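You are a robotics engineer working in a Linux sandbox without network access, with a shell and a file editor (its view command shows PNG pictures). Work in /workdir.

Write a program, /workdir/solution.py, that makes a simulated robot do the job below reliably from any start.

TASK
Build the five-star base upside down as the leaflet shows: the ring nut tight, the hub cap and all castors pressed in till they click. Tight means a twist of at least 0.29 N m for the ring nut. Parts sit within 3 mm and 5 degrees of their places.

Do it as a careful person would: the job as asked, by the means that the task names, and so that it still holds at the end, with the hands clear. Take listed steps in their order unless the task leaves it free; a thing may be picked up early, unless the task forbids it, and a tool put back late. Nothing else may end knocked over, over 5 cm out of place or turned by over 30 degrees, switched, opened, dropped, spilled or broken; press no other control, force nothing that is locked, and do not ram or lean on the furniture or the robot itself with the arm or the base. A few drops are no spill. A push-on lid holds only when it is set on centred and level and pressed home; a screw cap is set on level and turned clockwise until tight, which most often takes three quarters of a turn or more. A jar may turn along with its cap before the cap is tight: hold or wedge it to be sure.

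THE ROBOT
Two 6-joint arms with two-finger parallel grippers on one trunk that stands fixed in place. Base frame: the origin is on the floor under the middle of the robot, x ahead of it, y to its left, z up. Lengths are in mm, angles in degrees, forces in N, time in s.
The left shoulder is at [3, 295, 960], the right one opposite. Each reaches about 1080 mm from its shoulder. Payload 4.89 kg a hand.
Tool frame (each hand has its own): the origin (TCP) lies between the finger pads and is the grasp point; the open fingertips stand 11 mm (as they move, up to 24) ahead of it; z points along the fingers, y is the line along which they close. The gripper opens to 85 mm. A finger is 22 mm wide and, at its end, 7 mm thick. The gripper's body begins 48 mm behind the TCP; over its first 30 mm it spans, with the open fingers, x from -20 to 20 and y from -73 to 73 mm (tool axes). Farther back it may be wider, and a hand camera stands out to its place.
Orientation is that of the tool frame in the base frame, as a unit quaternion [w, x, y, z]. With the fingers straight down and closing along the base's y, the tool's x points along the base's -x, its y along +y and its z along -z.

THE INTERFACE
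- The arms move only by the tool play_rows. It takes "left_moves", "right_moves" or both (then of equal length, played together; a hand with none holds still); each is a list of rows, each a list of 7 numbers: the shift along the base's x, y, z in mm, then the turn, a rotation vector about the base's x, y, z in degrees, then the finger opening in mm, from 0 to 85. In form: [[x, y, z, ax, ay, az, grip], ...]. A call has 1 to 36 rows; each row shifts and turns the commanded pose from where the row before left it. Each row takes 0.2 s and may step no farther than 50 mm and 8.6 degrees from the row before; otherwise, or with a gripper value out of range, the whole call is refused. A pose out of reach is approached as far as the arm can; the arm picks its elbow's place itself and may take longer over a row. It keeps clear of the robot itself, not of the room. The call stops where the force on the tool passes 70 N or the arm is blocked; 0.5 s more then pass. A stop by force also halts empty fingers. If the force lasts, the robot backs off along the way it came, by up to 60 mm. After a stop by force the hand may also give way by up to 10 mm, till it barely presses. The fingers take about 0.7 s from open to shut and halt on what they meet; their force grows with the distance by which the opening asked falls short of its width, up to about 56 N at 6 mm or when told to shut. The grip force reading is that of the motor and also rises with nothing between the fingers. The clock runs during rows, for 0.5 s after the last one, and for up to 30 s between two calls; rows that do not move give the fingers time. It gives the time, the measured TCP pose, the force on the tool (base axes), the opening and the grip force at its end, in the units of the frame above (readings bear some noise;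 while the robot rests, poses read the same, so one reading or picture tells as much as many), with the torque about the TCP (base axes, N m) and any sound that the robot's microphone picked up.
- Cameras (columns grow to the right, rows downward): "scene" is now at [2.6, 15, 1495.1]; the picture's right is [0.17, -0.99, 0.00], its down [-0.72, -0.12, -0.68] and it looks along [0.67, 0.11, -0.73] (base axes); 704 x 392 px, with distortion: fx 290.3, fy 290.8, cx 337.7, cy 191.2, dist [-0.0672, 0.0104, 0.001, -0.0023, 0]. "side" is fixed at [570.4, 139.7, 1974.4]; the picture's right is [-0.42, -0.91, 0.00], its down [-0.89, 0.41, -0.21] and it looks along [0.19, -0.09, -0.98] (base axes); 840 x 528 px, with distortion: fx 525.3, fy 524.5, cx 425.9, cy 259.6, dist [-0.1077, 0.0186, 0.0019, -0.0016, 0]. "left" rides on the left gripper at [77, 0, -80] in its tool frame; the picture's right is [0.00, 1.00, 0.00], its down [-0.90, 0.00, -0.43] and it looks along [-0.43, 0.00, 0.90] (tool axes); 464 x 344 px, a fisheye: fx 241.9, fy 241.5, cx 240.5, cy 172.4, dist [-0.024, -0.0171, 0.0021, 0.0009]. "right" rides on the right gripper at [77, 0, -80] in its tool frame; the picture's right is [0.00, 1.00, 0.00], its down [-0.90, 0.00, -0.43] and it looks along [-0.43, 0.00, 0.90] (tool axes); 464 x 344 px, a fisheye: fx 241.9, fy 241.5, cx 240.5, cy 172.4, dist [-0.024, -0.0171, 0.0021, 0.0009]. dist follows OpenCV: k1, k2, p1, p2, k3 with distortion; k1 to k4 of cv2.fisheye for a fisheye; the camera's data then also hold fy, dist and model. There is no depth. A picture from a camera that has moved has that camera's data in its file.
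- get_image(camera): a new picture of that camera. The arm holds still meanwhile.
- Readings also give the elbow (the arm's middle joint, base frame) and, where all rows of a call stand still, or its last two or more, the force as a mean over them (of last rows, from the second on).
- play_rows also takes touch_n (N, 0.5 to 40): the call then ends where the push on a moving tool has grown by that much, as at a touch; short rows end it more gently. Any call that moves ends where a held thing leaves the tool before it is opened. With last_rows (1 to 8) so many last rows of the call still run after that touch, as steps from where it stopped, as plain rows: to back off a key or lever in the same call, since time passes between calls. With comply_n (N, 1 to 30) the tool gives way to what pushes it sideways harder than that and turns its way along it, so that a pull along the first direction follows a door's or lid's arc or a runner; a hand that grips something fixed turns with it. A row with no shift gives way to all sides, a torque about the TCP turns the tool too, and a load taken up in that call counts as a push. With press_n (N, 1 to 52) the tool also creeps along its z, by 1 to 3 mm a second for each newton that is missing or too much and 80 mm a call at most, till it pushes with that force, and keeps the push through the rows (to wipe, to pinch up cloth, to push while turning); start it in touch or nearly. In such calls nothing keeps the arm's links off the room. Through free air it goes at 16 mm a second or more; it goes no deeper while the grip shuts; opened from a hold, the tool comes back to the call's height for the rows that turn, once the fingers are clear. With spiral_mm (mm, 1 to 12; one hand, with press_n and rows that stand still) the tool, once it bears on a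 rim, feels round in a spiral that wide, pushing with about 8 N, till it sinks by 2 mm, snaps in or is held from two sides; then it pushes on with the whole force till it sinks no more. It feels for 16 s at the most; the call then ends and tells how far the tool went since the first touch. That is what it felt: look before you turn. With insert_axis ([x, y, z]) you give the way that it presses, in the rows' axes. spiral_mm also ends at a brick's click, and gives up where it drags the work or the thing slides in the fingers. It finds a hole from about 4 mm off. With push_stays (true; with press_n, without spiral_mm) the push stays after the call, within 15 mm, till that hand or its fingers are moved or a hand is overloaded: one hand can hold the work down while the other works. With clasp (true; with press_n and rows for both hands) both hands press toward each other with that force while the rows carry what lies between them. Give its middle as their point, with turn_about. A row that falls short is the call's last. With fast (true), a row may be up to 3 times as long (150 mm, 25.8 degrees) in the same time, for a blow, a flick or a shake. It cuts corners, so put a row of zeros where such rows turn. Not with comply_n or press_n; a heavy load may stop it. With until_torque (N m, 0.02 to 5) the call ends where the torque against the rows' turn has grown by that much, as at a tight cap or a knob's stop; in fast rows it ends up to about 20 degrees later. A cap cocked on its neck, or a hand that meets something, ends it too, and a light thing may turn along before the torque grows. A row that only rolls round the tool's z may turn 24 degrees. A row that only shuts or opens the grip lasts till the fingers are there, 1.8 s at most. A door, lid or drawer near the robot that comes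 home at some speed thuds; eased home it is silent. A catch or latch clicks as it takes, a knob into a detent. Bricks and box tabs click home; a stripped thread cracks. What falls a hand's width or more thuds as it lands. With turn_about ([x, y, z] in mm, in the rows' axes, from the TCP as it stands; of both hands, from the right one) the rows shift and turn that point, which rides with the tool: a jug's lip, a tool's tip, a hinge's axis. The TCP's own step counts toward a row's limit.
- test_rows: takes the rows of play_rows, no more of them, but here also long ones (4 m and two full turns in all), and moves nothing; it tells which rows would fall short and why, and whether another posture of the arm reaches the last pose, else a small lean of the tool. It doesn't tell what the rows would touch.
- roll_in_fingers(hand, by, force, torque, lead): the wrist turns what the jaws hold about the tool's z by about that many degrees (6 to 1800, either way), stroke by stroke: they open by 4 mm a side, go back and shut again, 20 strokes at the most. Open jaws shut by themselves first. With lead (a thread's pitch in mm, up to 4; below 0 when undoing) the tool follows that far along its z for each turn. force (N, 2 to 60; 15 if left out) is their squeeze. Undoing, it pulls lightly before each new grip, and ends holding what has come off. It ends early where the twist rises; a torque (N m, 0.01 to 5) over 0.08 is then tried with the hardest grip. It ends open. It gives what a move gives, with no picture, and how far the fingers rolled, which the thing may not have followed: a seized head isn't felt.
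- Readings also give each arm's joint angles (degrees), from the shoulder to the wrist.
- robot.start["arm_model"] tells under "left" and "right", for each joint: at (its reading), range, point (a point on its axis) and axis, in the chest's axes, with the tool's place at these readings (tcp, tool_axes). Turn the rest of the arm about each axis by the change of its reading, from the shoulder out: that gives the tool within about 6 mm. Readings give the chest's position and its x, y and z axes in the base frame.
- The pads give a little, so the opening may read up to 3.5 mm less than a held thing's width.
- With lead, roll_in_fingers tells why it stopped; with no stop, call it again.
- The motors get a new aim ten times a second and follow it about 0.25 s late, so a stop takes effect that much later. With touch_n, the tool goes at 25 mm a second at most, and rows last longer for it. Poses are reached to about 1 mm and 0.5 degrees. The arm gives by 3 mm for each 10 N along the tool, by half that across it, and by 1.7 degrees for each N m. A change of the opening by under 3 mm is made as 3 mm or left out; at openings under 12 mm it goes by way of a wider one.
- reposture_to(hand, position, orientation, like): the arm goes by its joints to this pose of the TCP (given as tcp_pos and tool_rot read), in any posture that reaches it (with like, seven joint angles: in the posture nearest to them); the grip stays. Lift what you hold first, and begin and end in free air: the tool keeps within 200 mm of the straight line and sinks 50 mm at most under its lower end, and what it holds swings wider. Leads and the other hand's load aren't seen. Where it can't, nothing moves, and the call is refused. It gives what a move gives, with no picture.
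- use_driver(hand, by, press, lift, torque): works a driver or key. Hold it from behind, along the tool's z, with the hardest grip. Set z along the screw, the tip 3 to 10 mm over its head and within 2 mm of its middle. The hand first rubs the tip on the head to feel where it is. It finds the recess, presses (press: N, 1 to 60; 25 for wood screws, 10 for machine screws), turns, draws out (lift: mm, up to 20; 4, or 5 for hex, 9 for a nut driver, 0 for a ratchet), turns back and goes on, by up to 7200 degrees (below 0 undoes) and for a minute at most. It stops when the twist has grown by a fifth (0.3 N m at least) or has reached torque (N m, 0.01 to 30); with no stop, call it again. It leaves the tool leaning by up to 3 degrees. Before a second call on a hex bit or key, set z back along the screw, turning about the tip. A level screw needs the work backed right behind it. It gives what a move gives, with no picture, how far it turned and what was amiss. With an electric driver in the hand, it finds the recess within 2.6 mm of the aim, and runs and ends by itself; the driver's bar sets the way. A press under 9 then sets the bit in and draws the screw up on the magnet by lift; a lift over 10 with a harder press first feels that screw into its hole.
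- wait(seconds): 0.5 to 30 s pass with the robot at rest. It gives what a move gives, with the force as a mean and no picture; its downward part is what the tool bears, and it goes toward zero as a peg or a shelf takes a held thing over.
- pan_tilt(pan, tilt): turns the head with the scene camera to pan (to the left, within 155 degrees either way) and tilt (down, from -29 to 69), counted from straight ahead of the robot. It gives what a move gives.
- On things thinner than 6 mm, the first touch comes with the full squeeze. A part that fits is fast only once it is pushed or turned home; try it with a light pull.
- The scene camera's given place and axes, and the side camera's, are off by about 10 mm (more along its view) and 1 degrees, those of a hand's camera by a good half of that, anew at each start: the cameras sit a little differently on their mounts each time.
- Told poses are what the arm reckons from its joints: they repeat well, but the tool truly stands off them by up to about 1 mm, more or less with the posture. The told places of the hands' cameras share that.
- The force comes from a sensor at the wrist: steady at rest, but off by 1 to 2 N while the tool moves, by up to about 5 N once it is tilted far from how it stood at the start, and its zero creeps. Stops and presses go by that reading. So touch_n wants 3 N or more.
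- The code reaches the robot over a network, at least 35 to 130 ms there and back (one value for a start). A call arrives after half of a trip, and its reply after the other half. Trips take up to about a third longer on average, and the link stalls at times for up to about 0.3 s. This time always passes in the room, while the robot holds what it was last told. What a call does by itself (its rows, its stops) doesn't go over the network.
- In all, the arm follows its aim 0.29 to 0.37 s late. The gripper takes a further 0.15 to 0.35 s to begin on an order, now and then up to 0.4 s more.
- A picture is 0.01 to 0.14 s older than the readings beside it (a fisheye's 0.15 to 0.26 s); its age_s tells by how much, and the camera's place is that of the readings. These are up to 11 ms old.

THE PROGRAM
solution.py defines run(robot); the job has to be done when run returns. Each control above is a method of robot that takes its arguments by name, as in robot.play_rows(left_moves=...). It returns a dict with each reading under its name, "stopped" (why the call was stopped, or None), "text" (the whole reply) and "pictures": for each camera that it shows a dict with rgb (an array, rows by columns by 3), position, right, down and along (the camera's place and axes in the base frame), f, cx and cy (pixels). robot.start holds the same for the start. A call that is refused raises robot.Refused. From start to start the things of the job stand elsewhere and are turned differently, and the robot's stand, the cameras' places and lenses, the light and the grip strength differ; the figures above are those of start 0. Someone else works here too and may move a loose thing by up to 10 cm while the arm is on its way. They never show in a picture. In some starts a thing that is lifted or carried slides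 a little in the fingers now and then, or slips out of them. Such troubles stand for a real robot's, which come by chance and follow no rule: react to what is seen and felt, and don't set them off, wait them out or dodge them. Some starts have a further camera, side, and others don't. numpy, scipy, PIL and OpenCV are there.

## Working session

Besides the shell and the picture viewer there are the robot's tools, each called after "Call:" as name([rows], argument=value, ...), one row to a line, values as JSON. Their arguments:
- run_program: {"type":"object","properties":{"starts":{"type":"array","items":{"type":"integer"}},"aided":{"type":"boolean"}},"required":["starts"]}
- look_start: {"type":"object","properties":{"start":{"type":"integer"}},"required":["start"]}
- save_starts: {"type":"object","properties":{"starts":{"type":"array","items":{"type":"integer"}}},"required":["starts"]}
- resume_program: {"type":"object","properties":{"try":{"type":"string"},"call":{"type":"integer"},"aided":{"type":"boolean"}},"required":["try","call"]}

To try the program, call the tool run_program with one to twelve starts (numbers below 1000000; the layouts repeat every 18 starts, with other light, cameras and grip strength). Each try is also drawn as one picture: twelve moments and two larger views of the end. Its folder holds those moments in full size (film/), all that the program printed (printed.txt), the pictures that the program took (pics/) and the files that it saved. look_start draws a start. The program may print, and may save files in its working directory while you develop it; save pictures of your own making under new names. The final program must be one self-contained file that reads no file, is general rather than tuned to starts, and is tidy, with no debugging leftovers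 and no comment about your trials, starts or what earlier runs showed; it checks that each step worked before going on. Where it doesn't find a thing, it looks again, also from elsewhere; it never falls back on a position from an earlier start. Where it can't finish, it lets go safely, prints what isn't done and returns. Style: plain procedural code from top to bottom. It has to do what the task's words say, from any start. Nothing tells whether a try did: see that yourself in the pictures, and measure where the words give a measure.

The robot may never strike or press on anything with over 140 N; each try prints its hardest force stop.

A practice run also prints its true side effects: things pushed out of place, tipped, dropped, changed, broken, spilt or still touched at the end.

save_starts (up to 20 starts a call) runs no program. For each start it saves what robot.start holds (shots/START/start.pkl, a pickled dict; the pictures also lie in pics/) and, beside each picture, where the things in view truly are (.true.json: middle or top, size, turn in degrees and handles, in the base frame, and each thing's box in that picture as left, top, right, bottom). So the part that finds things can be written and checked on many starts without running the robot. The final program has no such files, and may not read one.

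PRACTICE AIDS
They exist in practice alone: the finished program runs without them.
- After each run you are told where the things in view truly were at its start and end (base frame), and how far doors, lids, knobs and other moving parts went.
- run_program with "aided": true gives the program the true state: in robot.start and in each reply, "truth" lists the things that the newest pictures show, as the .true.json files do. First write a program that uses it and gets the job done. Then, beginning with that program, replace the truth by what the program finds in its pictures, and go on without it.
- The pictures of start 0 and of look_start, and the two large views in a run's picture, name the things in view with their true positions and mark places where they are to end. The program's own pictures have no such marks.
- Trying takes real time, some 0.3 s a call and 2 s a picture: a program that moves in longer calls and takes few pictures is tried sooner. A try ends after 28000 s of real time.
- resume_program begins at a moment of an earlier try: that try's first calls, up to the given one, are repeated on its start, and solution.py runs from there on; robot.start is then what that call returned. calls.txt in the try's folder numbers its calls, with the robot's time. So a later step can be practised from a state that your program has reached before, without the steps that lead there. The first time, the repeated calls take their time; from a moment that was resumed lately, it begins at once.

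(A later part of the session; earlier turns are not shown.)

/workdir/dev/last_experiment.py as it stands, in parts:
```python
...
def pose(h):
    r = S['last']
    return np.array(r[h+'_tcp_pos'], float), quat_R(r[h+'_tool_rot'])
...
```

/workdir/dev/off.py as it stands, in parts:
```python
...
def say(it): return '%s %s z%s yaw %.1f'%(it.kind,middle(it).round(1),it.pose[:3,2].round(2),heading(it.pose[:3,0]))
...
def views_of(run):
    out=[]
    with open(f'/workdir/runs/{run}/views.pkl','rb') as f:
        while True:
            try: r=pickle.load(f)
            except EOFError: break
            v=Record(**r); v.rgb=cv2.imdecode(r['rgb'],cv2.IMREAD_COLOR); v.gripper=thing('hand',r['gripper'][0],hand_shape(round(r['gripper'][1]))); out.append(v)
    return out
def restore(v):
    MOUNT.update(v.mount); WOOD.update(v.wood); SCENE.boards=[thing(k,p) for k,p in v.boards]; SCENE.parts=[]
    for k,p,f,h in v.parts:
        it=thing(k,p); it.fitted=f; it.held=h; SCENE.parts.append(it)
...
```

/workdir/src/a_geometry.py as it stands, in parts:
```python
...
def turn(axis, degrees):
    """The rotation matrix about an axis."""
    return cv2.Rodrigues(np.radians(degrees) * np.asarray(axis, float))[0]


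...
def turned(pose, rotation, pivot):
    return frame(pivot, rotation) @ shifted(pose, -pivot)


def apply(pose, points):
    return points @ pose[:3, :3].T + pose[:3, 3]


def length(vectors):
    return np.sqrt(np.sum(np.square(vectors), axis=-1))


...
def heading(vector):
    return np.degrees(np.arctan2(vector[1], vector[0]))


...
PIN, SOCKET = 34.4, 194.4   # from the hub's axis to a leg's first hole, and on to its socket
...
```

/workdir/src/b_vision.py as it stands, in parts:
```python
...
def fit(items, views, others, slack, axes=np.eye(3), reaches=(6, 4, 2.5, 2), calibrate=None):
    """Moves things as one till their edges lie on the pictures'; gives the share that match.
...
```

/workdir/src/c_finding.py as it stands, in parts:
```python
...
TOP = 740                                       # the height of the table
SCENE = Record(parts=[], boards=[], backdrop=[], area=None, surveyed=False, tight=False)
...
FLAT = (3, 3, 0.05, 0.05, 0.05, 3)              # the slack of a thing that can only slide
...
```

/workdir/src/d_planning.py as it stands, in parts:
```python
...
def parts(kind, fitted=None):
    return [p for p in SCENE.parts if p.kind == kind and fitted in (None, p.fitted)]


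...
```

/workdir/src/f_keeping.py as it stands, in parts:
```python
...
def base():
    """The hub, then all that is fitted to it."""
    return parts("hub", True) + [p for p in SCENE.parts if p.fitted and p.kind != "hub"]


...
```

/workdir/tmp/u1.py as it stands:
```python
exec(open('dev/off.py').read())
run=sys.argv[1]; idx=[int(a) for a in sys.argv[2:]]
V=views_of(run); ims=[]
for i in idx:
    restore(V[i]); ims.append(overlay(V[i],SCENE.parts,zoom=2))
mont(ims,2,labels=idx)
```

```bash
cd /workdir; for s in 16 17 19 21; do echo == $s; grep -E ' (base|carrier|confirm|hold|left) [-0-9]|choice' runs/011_start$s/log.txt | awk '/choice/{k=$7; if(k=="castor") exit; next} {printf "%s%s:%s%s", ($2=="hold"?"\n" k " ":""), substr($2,1,2), $3, " "}'; echo; done
```

```text
== 16
ca:left 
leg ho:0.83 ba:0.81 ca:0.81 le:-0.7 ba:0.78 co:0.9 
leg ho:0.93 ba:0.85 ca:0.68 le:-0.4 ba:0.9 co:0.98 
leg ho:0.83 ba:0.87 ca:0.71 le:-0.3 ba:0.89 co:0.86 
leg ho:0.91 ba:0.85 ca:0.69 le:-0.7 ba:0.9 co:0.98 
leg ho:0.8 ba:0.89 ca:0 le:-0.6 ba:0.83 co:0.94 
plate ho:0.79 ba:0.91 ca:0.8 le:0.6 ba:0.89 co:0.91 
nut ho:0.7 ba:0.9 ca:0.89 le:-0.0 ba:0.9 co:0.85 ba:0.87 
cap ho:0.76 ba:0.89 ca:0.85 le:1.8 ba:0.91 co:0.81 
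bush ho:0.77 ba:0.78 ca:0.89 le:4.8 ba:0.82 co:0.95 
bush ho:0.85 ba:0.81 ca:0.87 le:4.9 ba:0.81 co:0.92 
bush ho:0.82 ba:0.66 ca:0.78 le:2.1 ba:0.82 co:0.94 
bush ho:0.78 ba:0.88 ca:0.88 le:4.1 ba:0.85 co:0.98 
bush ho:0.48 ba:0.84 ca:0.98 le:5.1 ba:0.84 co:0.93 
== 17
ca:left 
leg ho:0.83 ba:0.81 ca:0.81 le:-0.3 ba:0.89 co:0.89 
leg ho:0.93 ba:0.83 ca:0.7 le:-0.4 ba:0.89 co:0.96 
leg ho:0.82 ba:0.84 ca:0.68 le:0.1 ba:0.91 co:0.85 
leg ho:0.93 ba:0.87 ca:0.85 le:-0.5 ba:0.87 co:0.99 
leg ho:0.87 ba:0.86 ca:0.8 le:0.0 ba:0.87 co:0.96 
plate ho:0.77 ba:0.89 ca:0.79 le:20.3 
plate ho:0.78 ba:0.9 ca:0.81 le:0.3 ba:0.87 co:0.92 
nut ho:0.72 ba:0.9 ca:0.87 le:0.0 ba:0.87 co:0.74 ba:0.84 ba:0.17 ba:0.82 ba:0.77 ba:0.82 
cap ho:0.86 ba:0.82 ca:0.86 le:4.5 ba:0.8 co:0.84 
bush ho:0.88 ba:0.81 ca:0.88 le:5.7 ba:0.77 co:0.95 
bush ho:0.79 ba:0.86 ca:0.87 le:3.3 ba:0.79 co:0.94 
bush ho:0.86 ba:0.79 ca:0.87 le:4.2 ba:0.81 co:0.97 
bush ho:0.87 ba:0.77 ca:0.88 le:5.2 ba:0.82 co:0.95 ba:0.76 ba:0.71 ba:0.73 ba:0.75 
== 19
ca:left 
leg ho:0.86 ba:0.86 ca:0.86 le:0.2 ba:0.91 co:0.9 
leg ho:0.92 ba:0.86 ca:0.8 le:-0.5 ba:0.9 co:0.94 
leg ho:0.82 ba:0.85 ca:0.72 le:-0.7 ba:0.86 co:0.86 
leg ho:0.93 ba:0.87 ca:0.96 le:-0.1 ba:0.88 co:0.96 
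leg ho:0.88 ba:0.71 ca:0.77 le:0.1 ba:0.83 co:0.96 
plate ho:0.86 ba:0.91 ca:0.93 le:20.7 
plate ho:0.87 ba:0.9 ca:0.9 le:20.5 
plate ho:0.87 ba:0.9 ca:0.92 le:19.9 ba:0.87 co:0.9 
nut ho:0.74 ba:0.91 ca:0.91 le:-0.1 ba:0.9 co:0.78 ba:0.83 
cap ho:0.98 ba:0.23 ba:0.24 ba:0.7 
cap ho:0.87 ba:0.9 ca:0.83 le:1.8 ba:0.92 co:0.83 
bush ho:0.82 ba:0.73 ca:0.77 le:4.4 ba:0.85 co:0.94 
bush ho:0.68 ba:0.79 ca:0.84 le:4.5 ba:0.8 co:0.93 
bush ho:0.73 ba:0.87 ca:0.88 le:4.6 ba:0.85 co:0.95 
bush ho:0.87 ba:0.26 ba:0.8 ba:0.6 
bush ho:0.89 ba:0.68 ca:0.69 le:4.6 ba:0.7 co:0.95 
bush ho:0.71 ba:0.87 ca:0.88 le:4.2 ba:0.84 co:0.96 
== 21
ca:left 
leg ho:0.88 ba:0.84 ca:0.84 le:-0.5 ba:0.8 co:0.9 
leg ho:0.95 ba:0.83 ca:0.69 le:-0.6 ba:0.9 co:0.96 
leg ho:0.83 ba:0.84 ca:0.72 le:-0.7 ba:0.92 co:0.86 
leg ho:0.94 ba:0.89 ca:0.89 le:-0.4 ba:0.91 co:0.98 
leg ho:0.87 ba:0.83 ca:0.75 le:-0.8 ba:0.86 co:0.95 
plate ho:0.88 ba:0.93 ca:0.94 le:20.1 
plate ho:0.88 ba:0.93 ca:0.91 le:0.3 ba:0.88 co:0.92 
nut ho:0.67 ba:0.9 ca:0.89 le:-0.9 ba:0.9 co:0.79 ba:0.87 
cap ho:0.85 ba:0.42 ba:0.43 ba:0.81 
cap ho:0.75 ba:0.89 ca:0.81 le:1.7 ba:0.92 co:0.81 
bush ho:0.81 ba:0.82 ca:0.88 le:4.6 ba:0.85 co:0.94 
bush ho:0.92 ba:0.76 ca:0.73 le:2.5 ba:0.84 co:0.95 
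bush ho:0.92 ba:0.87 ca:0.86 le:4.2 ba:0.86 co:0.93 
bush ho:0.91 ba:0.85 ca:0.86 le:4.0 ba:0.83 co:0.95 
bush ho:0.8 ba:0.86 ca:0.86 le:4.3 ba:0.83 co:0.94 
```

```bash
cd /workdir; for s in 17 19 21; do echo == $s; awk '/choice.*plate/{f=1} /choice.*nut/{exit} f' runs/011_start$s/log.txt | grep -v view | tail -n +8| cut -c1-150; done; echo; awk '$1>=640 && $1<=690' runs/011_start19/log.txt | cut -c1-150
```

```text
== 17
 260.1    . l 1 [981.1 722.  777.7] lean 15 roll -11 F [-0.2  0.4  0.4] Mz 0.05 w 48.4  
 265.8    . l 25 [871.4 209.5 864.1] lean 15 roll -4 F [-0.1  1.1 -1.9] Mz -0.02 w 48.4  
 265.8 hold 0.77 moved [-0.2 -0.2 -0.1] [-0.   0.2  0. ] [77. 33. 26. 55. 34. 18. 10. 12. 23. 11.  0. 18.]
 265.8 base 0.89 moved [-0.3  1.1 -0. ] [ 0.   0.  -0.1]
 265.8 carrier 0.79 moved [ 0.1 -0.1  0. ] [ 0. -0.  0.]
 268.7    . l 9 [796.6 222.2 848.2] lean 15 roll -5 F [-0.2  0.7 -1.7] Mz -0.01 w 48.4  
 272.1    . l 20 touch_=5 [797.8 221.8 818.6] lean 16 roll -5 F [ 0.   0.3 -1.8] Mz 0.01 w 48.4 the force on the tool changed by as much 
 272.1 left 20.3 [ 0.7 -0.5]
 274.0    . l 6 press_=15 [798.  221.7 818.2] lean 16 roll -5 F [-0.3  0.9 10.7] Mz 0.01 w 48.4  
 275.7    . l 5 [797.2 221.8 879.2] lean 16 roll -5 F [ 0.1  0.2 -2.9] Mz 0.0 w 48.4  
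 278.0    . l 8 [871.4 210.4 864.4] lean 15 roll -4 F [ 0.   0.4 -3.1] Mz 0.02 w 48.4  
 278.0 hold 0.78 moved [ 0.1 -0.1 -0.2] [-0.   1.2  0. ] [78. 47. 23. 52. 39. 13. 29. 10. 22.  9.  0. 18.]
 278.0 base 0.9 moved [ 0.1 -0.1 -0. ] [ 0.  0. -0.]
 278.0 carrier 0.81 moved [ 0. -0.  0.] [ 0. -0.  0.]
 280.7    . l 8 [796.5 222.5 847.5] lean 16 roll -5 F [-0.5  0.5 -1.5] Mz 0.0 w 48.4  
 285.5    . l 20 touch_=5 [796.9 222.6 798.3] lean 16 roll -5 F [ 0.4  0.4 -1.4] Mz -0.01 w 48.4 the force on the tool changed by as much 
 285.5 left 0.3 [0.1 0.3]
 286.8    . l 1 [796.9 222.7 798.5] lean 16 roll -5 F [0.2 0.4 1. ] Mz 0.01 w 60.8  
 287.7    . l 1 [789.8 223.7 821.6] lean 16 roll -5 F [-0.2  0.5 -0.1] Mz -0.01 w 60.8  
 289.9    . l 7 [799.9 222.  848.6] lean 6 roll -10 F [-0.5  0.2  0.8] Mz 0.03 w 84.6  
 289.9 base 0.87 moved [ 0.2 -0.4 -0. ] [ 0.  0. -0.]
 289.9 confirm 0.92 moved [-0.3  0.7  0.2] [ 0.  -0.1 -0. ]
== 19
 273.2    . l 1 [911.1 724.8 778. ] lean 15 roll 103 F [-2.3  0.9  3.9] Mz -0.07 w 48.4  
 279.4    . l 27 [806.7 206.7 864. ] lean 15 roll -4 F [ 0.   0.5 -2.4] Mz 0.01 w 48.4  
 279.4 hold 0.86 moved [ 0.8  0.2 -0.1] [-0.1 -0.3 -0. ] [86. 49. 19. 64. 35. 10. 20. 27. 22. 14. 22. 21.]
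 279.4 base 0.91 moved [0.2 3.  0. ] [-0.  -0.  -0.1]
 279.4 carrier 0.93 moved [-0.3  0.1  0. ] [-0.  0.  0.]
 282.2    . l 9 [734.6 223.1 850.3] lean 15 roll -5 F [ 0.   0.4 -2.3] Mz 0.0 w 48.4  
 285.6    . l 21 touch_=5 [734.1 222.9 819.1] lean 16 roll -4 F [ 0.4  0.8 -1.9] Mz 0.02 w 48.4 the force on the tool changed by as much 
 285.6 left 20.7 [-0.3  0.1]
 287.4    . l 6 press_=15 [734.1 222.9 819. ] lean 16 roll -5 F [-4.5  4.4 12.4] Mz -0.07 w 48.4  
 289.1    . l 5 [734.1 223.  880.8] lean 16 roll -4 F [ 0.5  0.7 -2.5] Mz 0.01 w 48.4  
 291.5    . l 8 [808.1 208.2 864. ] lean 15 roll -4 F [-0.1  0.8 -2.1] Mz 0.05 w 48.4  
 291.5 hold 0.87 moved [-0.3 -0.   0. ] [ 0.1 -0.4  0. ] [87. 16. 59. 71. 16. 59. 22. 25. 23. 17.  9. 21.]
 291.5 base 0.9 moved [ 0.2 -0.  -0. ] [-0.  0. -0.]
 291.5 carrier 0.9 moved [0. 0. 0.] [-0.  0. -0.]
 294.3    . l 9 [734.6 223.1 849.3] lean 16 roll -5 F [ 0.1  0.6 -1.7] Mz 0.01 w 48.4  
 297.6    . l 20 touch_=5 [734.3 223.2 819. ] lean 16 roll -5 F [-0.2  0.6 -0.8] Mz 0.02 w 48.4 the force on the tool changed by as much 
 297.6 left 20.5 [-0.3  0.4]
 299.5    . l 6 press_=15 [734.5 223.3 818.9] lean 16 roll -5 F [-2.8  1.7 11.5] Mz -0.02 w 48.4  
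 301.2    . l 5 [734.4 223.7 880.4] lean 16 roll -5 F [-0.2  1.2 -2.1] Mz -0.01 w 48.4  
 303.5    . l 8 [808.2 208.  864.7] lean 16 roll -5 F [-0.4  0.5 -1.5] Mz 0.02 w 48.4  
 303.5 hold 0.87 moved [-0.   0.1  0.2] [ 0. -0. -0.] [87. 17. 56. 74. 36. 12. 23. 23. 23. 15.  2. 22.]
 303.5 base 0.9 moved [-0.4 -0.  -0. ] [-0.  0.  0.]
 303.5 carrier 0.92 moved [0. 0. 0.] [-0.  0. -0.]
 306.4    . l 9 [734.8 223.4 849.1] lean 16 roll -4 F [ 0.1  0.6 -1.9] Mz 0.03 w 48.4  
 309.6    . l 20 touch_=5 [733.8 222.6 818.6] lean 16 roll -5 F [ 0.   0.4 -1.2] Mz 0.0 w 48.4 the force on the tool changed by as much 
 309.6 left 19.9 [-0.5 -0.2]
 311.5    . l 6 press_=15 [734.  222.9 800.7] lean 16 roll -5 F [ 0.3  1.2 -1.8] Mz 0.03 w 48.4  
 312.8    . l 1 [734.  222.9 800.8] lean 16 roll -5 F [0.6 0.7 1. ] Mz 0.02 w 60.8  
 313.7    . l 1 [740.3 221.  824. ] lean 16 roll -5 F [-0.3  1.   0.5] Mz -0.02 w 60.8  
 315.9    . l 7 [736.5 222.3 848.5] lean 0 roll -10 F [0.  0.3 0.3] Mz 0.02 w 84.8  
 315.9 base 0.87 moved [ 0.6 -0.7 -0. ] [-0.   0.  -0.1]
 315.9 confirm 0.9 moved [-0.5  0.7  0.2] [0.1 0.  0. ]
== 21
 254.5    . l 1 [878.4 758.6 776.2] lean 0 roll -2 F [-0.6  0.7  0.9] Mz 0.05 w 50.0  
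 260.0    . l 24 [765.2 247.5 862.6] lean 0 roll -5 F [-0.5 -0.3 -2.8] Mz 0.0 w 50.0  
 260.0 hold 0.88 moved [-0.1  0.3 -0.1] [-0.1 -0.2  0. ] [88. 62. 45. 63. 39. 39. 21. 25. 33. 15.  5. 24.]
 260.0 base 0.93 moved [-0.7  0.1 -0. ] [ 0.  0. -0.]
 260.0 carrier 0.94 moved [-0.   0.1  0. ] [-0.  0.  0.]
 262.9    . l 9 [689.8 258.4 847.6] lean 1 roll -6 F [ 0.1  0.5 -2.4] Mz -0.01 w 50.0  
 266.3    . l 20 touch_=5 [689.8 257.7 817. ] lean 1 roll -6 F [-0.1 -0.3 -2.3] Mz 0.01 w 50.0 the force on the tool changed by as much 
 266.3 left 20.1 [-0.2 -0.5]
 268.1    . l 6 press_=15 [689.8 257.5 816.8] lean 0 roll -6 F [-4.5 -0.4 12.5] Mz 0.08 w 50.0  
 269.8    . l 5 [689.8 257.7 878.8] lean 0 roll -6 F [ 0.4  0.4 -3. ] Mz -0.03 w 50.0  
 272.1    . l 8 [764.4 248.1 862.6] lean 0 roll -6 F [ 0.   0.4 -2.7] Mz 0.01 w 50.0  
 272.1 hold 0.88 moved [-0.3 -0.1 -0.1] [-0.  -0.1  0. ] [88. 73. 45. 63. 39. 41. 24. 15. 33. 15.  7. 22.]
 272.1 base 0.93 moved [ 0.3  0.1 -0. ] [0. 0. 0.]
 272.1 carrier 0.91 moved [-0.  0.  0.] [0. 0. 0.]
 275.0    . l 9 [690.  257.8 847.6] lean 1 roll -6 F [-0.1  0.3 -2.7] Mz -0.01 w 50.0  
 279.7    . l 20 touch_=5 [690.1 258.4 797.1] lean 0 roll -6 F [ 0.1 -0.4 -1.4] Mz 0.02 w 50.0 the force on the tool changed by as much 
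 279.7 left 0.3 [ 0.1 -0.1]
 281.0    . l 1 [690.1 258.5 797.2] lean 0 roll -6 F [ 0.4 -0.1  0.2] Mz 0.01 w 61.2  
 281.9    . l 1 [690.4 258.6 821.6] lean 0 roll -6 F [ 0.3  0.6 -0.6] Mz -0.01 w 61.2  
 283.8    . l 6 [695.6 257.  848.3] lean 0 roll -13 F [ 0.2 -0.2  0.5] Mz 0.0 w 85.2  
 283.8 base 0.88 moved [-0.2 -0.1 -0. ] [-0.   0.  -0.1]
 283.8 confirm 0.92 moved [-0.1  0.1  0.1] [-0.  0. -0.]

 645.7    . l 26 [770.1 451.5 831.3] lean 0 roll -5 F [0.2 0.6 0.3] Mz 0.0 w 22.4  
 645.7    view 86 left
 645.7 hold 0.73 moved [-0.3  0.2 -0. ] [ 0.1 -0.2  0. ] [73. 40. 43. 72. 13. 60. 19. 11. 60.  5. -6. 21.]
 645.7 base 0.87 moved [-5.3  0.7  0. ] [-0.   0.  -0.2]
 645.7 carrier 0.88 moved [-0.3  0.1  0. ] [-0.  -0.  -0.1]
 647.9    . l 6 [756.7 448.3 816.3] lean 0 roll -5 F [0.2 1.3 1.3] Mz 0.01 w 22.4  
 649.7    . l 13 touch_=5 [756.6 449.3 809.7] lean 1 roll -6 F [0.7 1.6 1.3] Mz 0.01 w 22.4 the force on the tool changed by as much 
 654.5    . l 3 press_=10 spiral=4 [757.2 448.6 793.7] lean 0 roll -6 F [0.  1.  2.3] Mz 0.01 w 22.4 it sank and bears again, or is held from the left
 654.5 left 4.6 [ 0.4 -0.4]
 656.0    . l 1 [757.1 448.6 793.7] lean 0 roll -6 F [0.  1.  0.6] Mz 0.01 w 34.8  
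 657.0    . l 1 [757.2 448.5 818.6] lean 0 roll -6 F [0.7 1.3 0.4] Mz 0.02 w 34.8  
 658.7    . l 5 [763.2 450.6 831.8] lean 0 roll 2 F [0.4 1.  0.5] Mz 0.01 w 85.2  
 658.7    view 87 left
 658.7 base 0.85 moved [-0.  -0.2 -0. ] [-0.   0.  -0.1]
 658.7 confirm 0.95 moved [ 0.1 -0.4  0. ] [ 0. -0. -0.]
 658.7 choice left 0.6 True 2 bush [ 637.2 -156.3  762.6] z[ 0. -0.  1.] yaw -0.1
 662.9    . l 15 [ 637.8 -157.6  840.6] lean 0 roll -10 F [0.5 1.2 1. ] Mz -0.01 w 85.2  
 662.9    view 88 left
 665.5    . l 9 [ 644.1 -156.   831.6] lean 0 roll 36 F [0.  1.  1.2] Mz 0.0 w 85.2  
 665.5    view 89 left
 665.5 inspect 0.9 bush [ 636.  -157.3  762.6] z[-0.  0.  1.] yaw 0.2 moved [-1.2 -0.9 -0. ] [-0.  -0.   0.2]
 665.5 choice left 0.0 True 0 bush [ 636.  -157.3  762.6] z[-0.  0.  1.] yaw 0.2
 667.8    . l 5 [ 635.6 -157.3  805.8] lean 0 roll 36 F [0.3 1.2 1.5] Mz 0.01 w 35.2  
 669.5    . l 5 touch_=5 [ 636.  -157.3  788.3] lean 0 roll 35 F [0.5 1.5 0.9] Mz 0.02 w 35.2  
 670.8    . l 1 [ 636.  -157.3  788.6] lean 0 roll 35 F [0.6 1.4 1.4] Mz 0.01 w 23.2  
 674.9    . l 17 [846.1  18.8 830.9] lean 0 roll 2 F [0.2 0.8 0.5] Mz -0.02 w 23.2  
 674.9    view 90 left
 674.9 hold 0.87 moved [0.3 0.  0.1] [-0.  -0.2  0. ] [87. 59. 51. 85. 10. 75. 27. 23. 69. 28.  2. 26.]
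 674.9 base 0.26 moved [ 1.2 -0.7  0. ] [-0.  -0.  -0.2]
 674.9 MISHAP the base isn't where it was
 676.8    . l 5 [845.9  18.5 901.2] lean 0 roll 2 F [0.5 1.1 0.8] Mz 0.0 w 23.2  
 676.8    view 91 left
 676.8 base 0.8 moved [6.2 2.2 0. ] [ 0.  -0.  -0.1]
 680.6    . l 14 [825.1 320.2 805. ] lean 0 roll -3 F [0.2 0.7 1.3] Mz 0.01 w 23.2  
 683.3    . l 12 touch_=5 [825.2 319.2 779.3] lean 0 roll -3 F [0.4 0.4 1.8] Mz 0.03 w 23.2 the force on the tool changed by as much 
 684.6    . l 1 [825.2 319.2 779.3] lean 0 roll -3 F [0.5 0.6 0.8] Mz 0.02 w 34.8  
 685.5    . l 1 [824.9 319.2 804.2] lean 0 roll -3 F [0.  0.5 1.4] Mz -0.03 w 34.8  
 688.1    . l 9 [687.9 270.2 994.3] lean 0 roll -44 F [0.7 0.5 0.5] Mz 0.0 w 85.2  
 688.1    view 92 left
```

```bash
cd /workdir; ls runs/011_start19 runs/011_start19/pics | head -20; ls runs/011_start19/film; head -5 runs/011_start19/calls.txt | cut -c1-300; cat runs/011_start19/printed.txt | head; awk '$1>=430 && $1<=790' runs/011_start19/log.txt | grep -E 'view|base|carrier|confirm|choice|MISHAP|calib' | awk '/view/{v=$3 " " $4; next} {print v, $0}' | cut -c1-130; grep calib runs/011_start19/log.txt
```

```text
runs/011_start19:
calls.txt
film
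film.png
log.txt
pics
printed.txt
solution.py
views.pkl

runs/011_start19/pics:
000_left.json
000_left.png
000_right.json
000_right.png
000_scene.json
000_scene.png
000_side.json
000_side.png
003_left.json
00_0s.png
01_40s.png
02_98s.png
03_145s.png
04_206s.png
05_294s.png
06_407s.png
07_575s.png
08_796s.png
09_938s.png
10_1103s.png
11_1286s.png
1 2.3 s play_rows
2 4.8 s play_rows
3 4.9 s get_image
4 6.8 s play_rows
5 6.9 s get_image
Mishap: the base isn't where it was.
Mishap: the base isn't where it was.
Mishap: the castor has turned in the fingers.
Mishap: the castor has turned in the fingers.
Mishap: the castor has turned in the fingers.
Mishap: the castor has turned in the fingers.
Mishap: the castor has turned in the fingers.
py", line 1644, in run
    undone = build()
  File "solution.py", line 1616, in build
  437.3 choice left 0.0 True 0 cap [897.7 444.  746. ] z[-0.   -0.01  1.  ] yaw -1.7
57 left  443.0 choice left 15.2 False 7 cap [899.6 448.3 750.5] z[ 0.  0. -1.] yaw -0.1
57 left  460.1 choice left 1.3 True 4 cap [660.2 395.2 754.4] z[-0.39 -0.67  0.63] yaw -120.5
59 left  466.5 choice left 1.2 True 4 cap [665.  404.8 754.4] z[-0.7  -0.33  0.63] yaw -64.0
60 left  477.9 base 0.23 moved [0.2 0.3 0. ] [-0.  -0.  -0.5]
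60 left  477.9 MISHAP the base isn't where it was
61 left  477.9 base 0.24 moved [0.2 0.3 0. ] [-0.  -0.  -0.5]
61 left  477.9 base sought 0.89 hub [730.3 222.  776.5] z[0. 0. 1.] yaw 10.7
71 right  521.4 base 0.7 moved [ 1.1 -0.  -0. ] [0.  0.  0.1]
71 right  521.4 choice left 15.1 False 10 cap [628.3  -2.7 753.3] z[ 0. -0. -1.] yaw -0.7
73 left  545.3 choice left 0.0 True 0 cap [630.3  -0.2 750.5] z[0. 0. 1.] yaw -0.0
74 left  555.8 base 0.9 moved [-0.8  1.1 -0. ] [ 0.  -0.  -0.1]
74 left  555.8 carrier 0.83 moved [-0.  -0.3  0. ] [-0. -0.  0.]
75 left  569.3 base 0.92 moved [-0.1 -0.6 -0. ] [-0. -0. -0.]
75 left  569.3 confirm 0.83 moved [-0.6  0.2 -0.1] [-0. -0.  0.]
75 left  569.3 choice left 0.0 True 0 bush [614.9 -72.3 762.6] z[ 0. -0.  1.] yaw -0.5
77 left  575.3 choice left 0.0 True 0 bush [612.9 -72.9 762.6] z[-0.  0.  1.] yaw 0.0
78 left  585.4 base 0.73 moved [-1.7 -3.5 -0. ] [ 0. -0.  0.]
78 left  585.4 carrier 0.77 moved [0.3 0.7 0. ] [-0.  -0.   0.3]
79 left  594.5 base 0.85 moved [ 0.1 -0.4 -0. ] [ 0.  -0.  -0.1]
79 left  594.5 confirm 0.94 moved [ 0.  -0.2  0. ] [ 0. -0.  0.]
79 left  594.5 choice right 0.0 True 0 bush [ 716.  -306.7  762.6] z[0. 0. 1.] yaw 0.1
81 right  603.5 choice right 0.3 True 2 bush [ 717.8 -307.   762.6] z[-0.  0.  1.] yaw 0.3
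82 right  614.1 base 0.79 moved [3.8 3.4 0. ] [0.  0.  0.5]
82 right  614.1 carrier 0.84 moved [0.1 0.  0. ] [ 0. -0. -0.]
83 right  623.1 base 0.8 moved [ 0.2 -0.2  0. ] [ 0. -0.  0.]
83 right  623.1 confirm 0.93 moved [0.4 0.4 0.1] [-0.  0.  0.]
83 right  623.1 choice left 0.0 True 0 bush [712.6 -77.8 762.6] z[ 0. -0.  1.] yaw -0.2
85 left  633.7 choice left 0.0 True 0 bush [710.8 -78.3 762.6] z[-0. -0.  1.] yaw 0.4
86 left  645.7 base 0.87 moved [-5.3  0.7  0. ] [-0.   0.  -0.2]
86 left  645.7 carrier 0.88 moved [-0.3  0.1  0. ] [-0.  -0.  -0.1]
87 left  658.7 base 0.85 moved [-0.  -0.2 -0. ] [-0.   0.  -0.1]
87 left  658.7 confirm 0.95 moved [ 0.1 -0.4  0. ] [ 0. -0. -0.]
87 left  658.7 choice left 0.6 True 2 bush [ 637.2 -156.3  762.6] z[ 0. -0.  1.] yaw -0.1
89 left  665.5 choice left 0.0 True 0 bush [ 636.  -157.3  762.6] z[-0.  0.  1.] yaw 0.2
90 left  674.9 base 0.26 moved [ 1.2 -0.7  0. ] [-0.  -0.  -0.2]
90 left  674.9 MISHAP the base isn't where it was
91 left  676.8 base 0.8 moved [6.2 2.2 0. ] [ 0.  -0.  -0.1]
101 right  713.7 base 0.6 moved [-4.6 -2.3 -0. ] [-0.  -0.   0.3]
101 right  713.7 choice left 0.0 True 0 bush [824.8 318.  753.6] z[ 0. -0.  1.] yaw 0.8
103 left  739.2 choice left 0.0 True 0 bush [825.1 319.  753.6] z[-0. -0.  1.] yaw 0.0
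104 left  748.4 base 0.68 moved [4.6 2.2 0. ] [ 0.  -0.  -0.2]
104 left  748.4 carrier 0.69 moved [0.2 0.1 0. ] [ 0.   0.  -0.1]
105 left  758.1 base 0.7 moved [-0.2 -0.2  0. ] [-0.  -0.   0.1]
105 left  758.1 confirm 0.95 moved [-0.1 -0.2 -0. ] [ 0. -0.  0.]
105 left  758.1 choice left 1.2 True 1 bush [ 655.2 -291.5  762.6] z[-0. -0.  1.] yaw 0.3
107 left  763.8 choice left 1.1 True 1 bush [ 652.7 -290.7  762.6] z[0. 0. 1.] yaw 0.0
108 left  775.6 base 0.87 moved [-2.8  1.1 -0. ] [-0.   0.   0.2]
108 left  775.6 carrier 0.88 moved [-0.   0.1  0. ] [-0.  0. -0.]
109 left  789.6 base 0.84 moved [ 0.4 -0.4 -0. ] [-0.   0.  -0.2]
109 left  789.6 confirm 0.96 moved [-0.3 -0.2 -0.1] [ 0. -0.  0.]
109 left  789.6 choice right 0.4 True 2 castor [ 835.7 -225.2  806.9] z[-0.03  0.27  0.96] yaw 90.8
  35.0 calibrated right 4 0.85 hub [813.9 197.3 776.7] z[-0. -0.  1.] yaw 15.2 [ 3.9  0.8 -1.6] [-0.3 -0.6  0.1]
  51.3 calibrated left 4 0.88 hub [812.5 195.7 776.7] z[-0. -0.  1.] yaw 14.8 [-5.8  1.4  6.9] [-0.3  0.1  0.7]
```

```bash
cd /workdir; cat > tmp/u4.py <<'E'
exec(open('dev/off.py').read())
def legs(run,idx,ref):
    V=views_of(run); restore(V[ref]); vs=[V[i] for i in idx]
    b=base(); hub=b[0]
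    print(run,idx,'base',round(fit(b,vs,SCENE.parts,FLAT,reaches=(8,4,2)),2),say(hub))
    stack=[p for p in b if p.kind in('plate','nut','cap')]
    if stack: print('  stack',round(fit(stack,vs,SCENE.parts,FLAT,reaches=(4,2)),2),stack[0].pose[:3,3]-hub.pose[:3,3])
    c=(stack or [hub])[0].pose[:3,3]*(1,1,0)+TOP*Z
    out=[]
    for leg in parts('leg',True):
        s=fit([leg],vs,SCENE.parts,(4,4,.05,.05,.05,4),reaches=(10,6,3,2))
        root=leg.pose[:3,3]-c; tip=apply(leg.pose,X*SOCKET)-c
        out.append((heading(leg.pose[:3,0])%360,heading(root)%360,length(root[:2]),heading(tip)%360,length(tip[:2]),s))
    for o in sorted(out): print('   dir %.1f (%.1f) root at %.1f r %.1f  tip at %.1f (%.1f) r %.1f score %.2f'%(o[0],o[0]%72,o[1]%72,o[2],o[3],o[3]%72,o[4],o[5]))
for a in sys.argv[1:]:
    run,idx=a.split(':'); idx=list(map(int,idx.split(','))); legs(run,idx,idx[-1]+1)
E
grep -nE 'view|stroke 0|MISHAP' runs/011_start19/log.txt | awk '$2>335 && $2<345 || $2>477&&$2<522' | cut -c1-60 | head -20; python3 tmp/u4.py 011_start19:54,55 011_start19:62,63,64 011_start19:67,70,71
```

```text
274: 342.3    view 53 left
278: 344.4    view 54 left
350: 477.9    view 60 left
353: 477.9 MISHAP the base isn't where it was
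354: 477.9    view 61 left
373: 496.3    view 62 left
375: 498.1    view 63 left
377: 500.1    view 64 left
379: 502.6    view 65 left
381: 504.8    view 66 left
384: 511.5    view 67 right
386: 514.5    view 68 right
388: 516.5    view 69 right
390: 519.1    view 70 right
392: 521.4    view 71 right
011_start19 [54, 55] base 0.82 hub [730.4 221.7 776.5] z[0. 0. 1.] yaw 4.6
  stack 0.74 [-0.15  0.64 29.8 ]
   dir 4.4 (4.4) root at 4.4 r 32.8  tip at 4.4 (4.4) r 227.2 score 0.79
   dir 76.5 (4.5) root at 3.6 r 33.3  tip at 76.4 (4.4) r 227.7 score 0.84
   dir 148.5 (4.5) root at 5.4 r 33.3  tip at 148.6 (4.6) r 227.7 score 0.78
   dir 220.6 (4.6) root at 5.8 r 34.2  tip at 220.8 (4.8) r 228.6 score 0.89
   dir 292.4 (4.4) root at 4.3 r 34.3  tip at 292.4 (4.4) r 228.7 score 0.85
011_start19 [62, 63, 64] base 0.72 hub [730.9 221.6 776.5] z[0. 0. 1.] yaw 10.7
  stack 0.82 [-0.3   0.43 29.8 ]
   dir 10.7 (10.7) root at 9.8 r 33.6  tip at 10.6 (10.6) r 228.0 score 0.72
   dir 82.6 (10.6) root at 9.6 r 33.3  tip at 82.4 (10.4) r 227.7 score 0.70
   dir 155.1 (11.1) root at 8.4 r 33.4  tip at 154.7 (10.7) r 227.7 score 0.71
   dir 226.8 (10.8) root at 11.7 r 34.5  tip at 226.9 (10.9) r 228.9 score 0.75
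   dir 298.5 (10.5) root at 11.0 r 33.2  tip at 298.6 (10.6) r 227.6 score 0.77
011_start19 [67, 70, 71] base 0.81 hub [732.1 223.7 776.5] z[0. 0. 1.] yaw 11.2
  stack 0.88 [-0.35  0.15 29.8 ]
   dir 11.3 (11.3) root at 10.9 r 34.2  tip at 11.3 (11.3) r 228.6 score 0.81
   dir 83.4 (11.4) root at 8.9 r 33.3  tip at 83.0 (11.0) r 227.7 score 0.80
   dir 155.0 (11.0) root at 11.4 r 33.7  tip at 155.1 (11.1) r 228.1 score 0.74
   dir 227.2 (11.2) root at 11.9 r 34.0  tip at 227.3 (11.3) r 228.4 score 0.84
   dir 298.9 (10.9) root at 12.6 r 33.5  tip at 299.1 (11.1) r 227.9 score 0.84
```

```bash
cd /workdir; grep -E 'search 0 .* bush|calib|choice.* (bush|hub)|base sought' runs/011_start17/log.txt | cut -c1-140 | head -30; python3 tmp/u1.py 011_start17 7 95 96 105
```

```text
  35.1 calibrated right 4 0.8 hub [892.4 218.4 776.7] z[-0. -0.  1.] yaw 48.2 [ 1.8 -0.7  6.6] [0.2 0.  0. ]
  51.7 calibrated left 4 0.88 hub [890.6 216.8 776.7] z[-0. -0.  1.] yaw 48.1 [ 0.2 -1.6 -5.4] [-0.2  0.1 -0.1]
  51.7    search 0 0.82 bush [857.1  -5.9 753.6] z[-0. -0.  1.] yaw -0.1
  51.7    search 0 0.86 bush [792.2 -21.  753.6] z[-0. -0.  1.] yaw -1.5
  51.7    search 0 0.82 bush [ 778.2 -283.   762.6] z[-0. -0.  1.] yaw -0.3
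  51.7    search 0 0.83 bush [769.8 -80.7 762.6] z[-0.  0.  1.] yaw 0.2
  51.7    search 0 0.78 bush [ 726.8 -251.2  762.6] z[-0. -0.  1.] yaw -0.1
  51.7 choice left 0.0 True 95 hub [890.6 216.8 776.7] z[-0. -0.  1.] yaw 48.1
  81.0 choice left 0.0 True 95 hub [890.7 216.9 776.7] z[-0. -0.  1.] yaw 48.1
 549.7 base sought 0.73 hub [806.4 218.9 776.6] z[ 0. -0.  1.] yaw 63.9
 549.7    search 0 0.82 bush [808.8 -33.1 753.6] z[0. 0. 1.] yaw -0.1
1055.0 choice right 0.0 True 0 bush [ 778.3 -283.6  762.6] z[-0.  0.  1.] yaw -0.1
1064.5 choice right 0.0 True 0 bush [ 778.3 -283.   762.6] z[-0. -0.  1.] yaw -0.1
1088.7 choice right 0.0 True 0 bush [770.  -82.1 762.6] z[-0. -0.  1.] yaw 0.0
1094.5 choice right 0.0 True 0 bush [769.7 -80.9 762.6] z[-0. -0.  1.] yaw -0.0
1117.5 choice left 1.0 True 1 bush [ 726.9 -251.9  762.6] z[0. 0. 1.] yaw 0.2
1128.8 choice left 1.0 True 1 bush [ 726.3 -251.7  762.6] z[-0.  0.  1.] yaw -0.1
1150.9 choice left 3.4 True 1 bush [789.3 -21.1 753.6] z[-0.  0.  1.] yaw 0.0
1157.3 choice left 2.7 True 0 bush [788.1 -21.  753.6] z[-0.  0.  1.] yaw -0.2
1182.9 choice left inf True 0 bush [806.6 -36.5 753.6] z[ 0. -0.  1.] yaw -0.1
1193.7 choice left inf True 0 bush [806.4 -35.8 753.6] z[-0. -0.  1.] yaw 0.3
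1229.4 choice left inf True 0 bush [806.1 -36.  753.6] z[-0. -0.  1.] yaw 0.2
1242.6 choice left inf True 0 bush [806.4 -36.1 753.6] z[-0.  0.  1.] yaw 0.1
1278.1 choice left inf True 0 bush [806.1 -35.9 753.6] z[-0. -0.  1.] yaw -0.1
1291.3 choice left inf True 0 bush [806.3 -36.  753.6] z[-0. -0.  1.] yaw -0.0
1327.2 choice left inf True 0 bush [806.2 -35.8 753.6] z[ 0. -0.  1.] yaw 0.1
1344.7 choice left inf True 0 bush [806.4 -36.  753.6] z[-0. -0.  1.] yaw -0.1
1379.9 choice left inf True 0 bush [806.2 -36.  753.6] z[-0. -0.  1.] yaw 0.0
1391.8 choice left inf True 0 bush [807.4 -36.  751.3] z[-0.01  0.    1.  ] yaw -0.1
```

View /workdir/tmp/v.png

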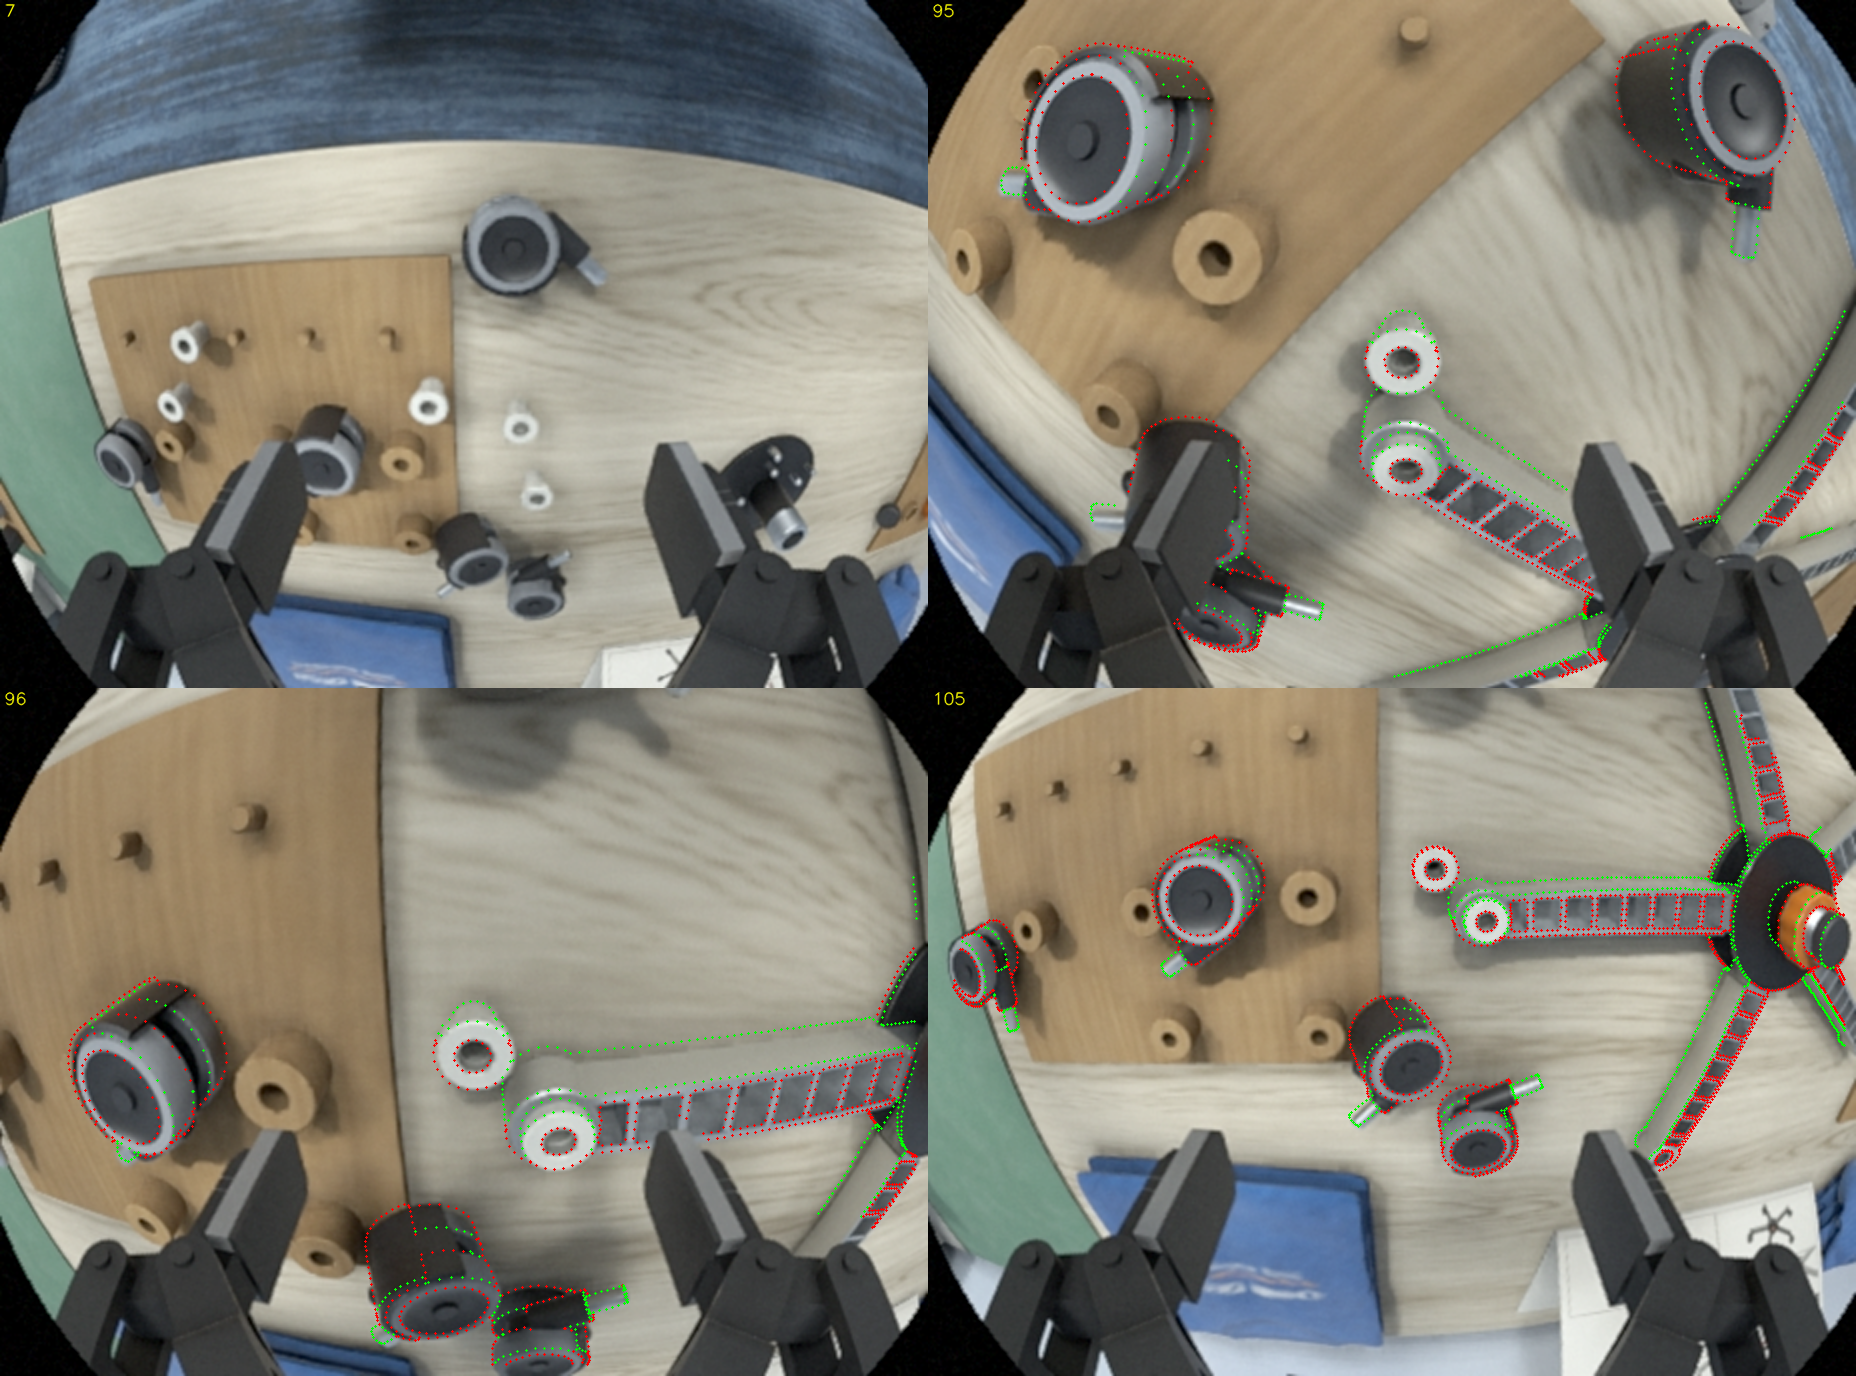

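```bash
cd /workdir; cat > tmp/u5.py <<'E'
exec(open('dev/off.py').read())
for a in sys.argv[1:]:
    run,idx=a.split(':'); V=views_of(run); idx=list(map(int,idx.split(',')))
    for i in idx:
        restore(V[idx[0]]); b=base(); p0=[p.pose for p in b]; res=[]
        for yaw in range(-36,36,3):
            for p,q in zip(b,p0): p.pose=turned(q,turn(Z,yaw),p0[0][:3,3])
            s=fit(b,[V[i]],SCENE.parts,FLAT,reaches=(6,3,2)); res.append((round(s,2),round(heading(b[0].pose[:3,0])-heading(p0[0][:3,0]),1),(b[0].pose-p0[0])[:2,3]))
        print(run,i,max(res,key=first))
E
python3 tmp/u5.py 011_start19:54,55,56,57,58,59,60 011_start21:50,51,52,53 011_start16:50,51,52,53; awk '$1>=411 && $1<=445' runs/011_start19/log.txt | cut -c1-150
```

```text
011_start19 54 (np.float64(0.84), np.float64(0.0), array([-0.44, -0.99]))
011_start19 55 (np.float64(0.84), np.float64(-0.0), array([ 0.33, -1.39]))
011_start19 56 (np.float64(0.91), np.float64(6.2), array([-3.73,  1.31]))
011_start19 57 (np.float64(0.95), np.float64(6.8), array([-2.88, -1.  ]))
011_start19 58 (np.float64(0.84), np.float64(6.1), array([-2.83, -2.04]))
011_start19 59 (np.float64(0.82), np.float64(6.1), array([-2.26, -2.27]))
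011_start19 60 (np.float64(0.85), np.float64(6.1), array([-0.24, -0.94]))
011_start21 50 (np.float64(0.86), np.float64(-0.0), array([ 0.05, -0.79]))
011_start21 51 (np.float64(0.07), np.float64(-26.8), array([0.07, 0.16]))
011_start21 52 (np.float64(0.28), np.float64(0.2), array([-0.03,  0.13]))
011_start21 53 (np.float64(0.86), np.float64(4.4), array([-0.45, -0.22]))
011_start16 50 (np.float64(0.87), np.float64(-2.9), array([ 1.34, -0.84]))
011_start16 51 (np.float64(0.84), np.float64(-2.8), array([ 1.56, -0.26]))
011_start16 52 (np.float64(0.88), np.float64(-2.9), array([ 0.43, -0.57]))
011_start16 53 (np.float64(0.87), np.float64(-2.9), array([ 0.66, -0.58]))
 411.4    . l 1 [729.8 220.9 831. ] lean 0 roll -150 F [ 0.3  1.7 -0.3] Mz 0.0 w 70.0  
 411.4 stroke 2 0.04
 417.3    . l 26 [729.9 221.3 833.4] lean 0 roll 156 F [0.5 1.5 0.7] Mz 0.0 w 70.0  
 419.2    . l 6 touch_=5 [731.1 221.5 811.4] lean 0 roll 156 F [0.6 1.4 0.9] Mz 0.01 w 70.0  
 421.1    . l 1 [731.2 221.8 811.8] lean 0 roll 156 F [3.3 1.2 0.7] Mz -0.04 w 54.4  
 425.9    . l 36 press_=8 until_=0.18 [730.6 222.6 810.6] lean 0 roll -10 F [-0.9  2.2  1.3] Mz -0.41 w 54.4 the torque grew by the amount asked; the 
 427.2    . l 3 press_=8 [730.6 222.5 810.6] lean 0 roll -9 F [-1.5  2.   7.4] Mz 0.1 w 54.0  
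 428.1    . l 17 press_=8 until_=0.18 [730.6 222.5 810.5] lean 0 roll -11 F [0.4 1.9 1.4] Mz -0.45 w 54.0 the torque grew by the amount asked; the 
 429.4    . l 3 press_=8 [730.6 222.5 810.5] lean 0 roll -10 F [-2.   1.8  7.8] Mz -0.12 w 54.0  
 430.3    . l 17 press_=8 until_=0.18 [730.6 222.4 810.5] lean 0 roll -11 F [0.2 0.5 1.2] Mz -0.14 w 54.0 the torque grew by the amount asked; the 
 431.6    . l 3 press_=8 [730.6 222.4 810.5] lean 0 roll -11 F [-1.6  1.5  8.3] Mz 0.16 w 54.0  
 432.7    . l 2 press_=20 [730.6 222.4 810.4] lean 0 roll -11 F [-4.5  1.9 20. ] Mz 0.81 w 54.0  
 434.0    . l 3 press_=20 [730.6 222.4 810.3] lean 1 roll -11 F [-5.1  1.7 19.4] Mz 0.76 w 54.0  
 436.4    . l 1 [730.6 222.4 810.3] lean 1 roll -11 F [0.3 1.2 1. ] Mz 0.0 w 70.0  
 437.3    . l 1 [730.6 222.8 826.6] lean 0 roll -12 F [0.2 1.6 0.1] Mz -0.01 w 70.0  
 437.3 stroke 3 0.75
 437.3 choice left 0.0 True 0 cap [897.7 444.  746. ] z[-0.   -0.01  1.  ] yaw -1.7
 440.1    . l 10 [898.8 445.1 823.9] lean 0 roll 49 F [0.  1.4 0.5] Mz 0.01 w 85.2  
 440.1    view 56 left
 443.0    . l 10 [903.3 445.7 815.3] lean 0 roll 4 F [0.2 1.5 1.4] Mz 0.0 w 85.2  
 443.0    view 57 left
 443.0 inspect 0.78 cap [899.6 448.3 750.5] z[ 0.  0. -1.] yaw -0.1 moved [ 1.8  4.2 25.5] [179.6  -2.8   0.3]
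 443.0 choice left 15.2 False 7 cap [899.6 448.3 750.5] z[ 0.  0. -1.] yaw -0.1
```

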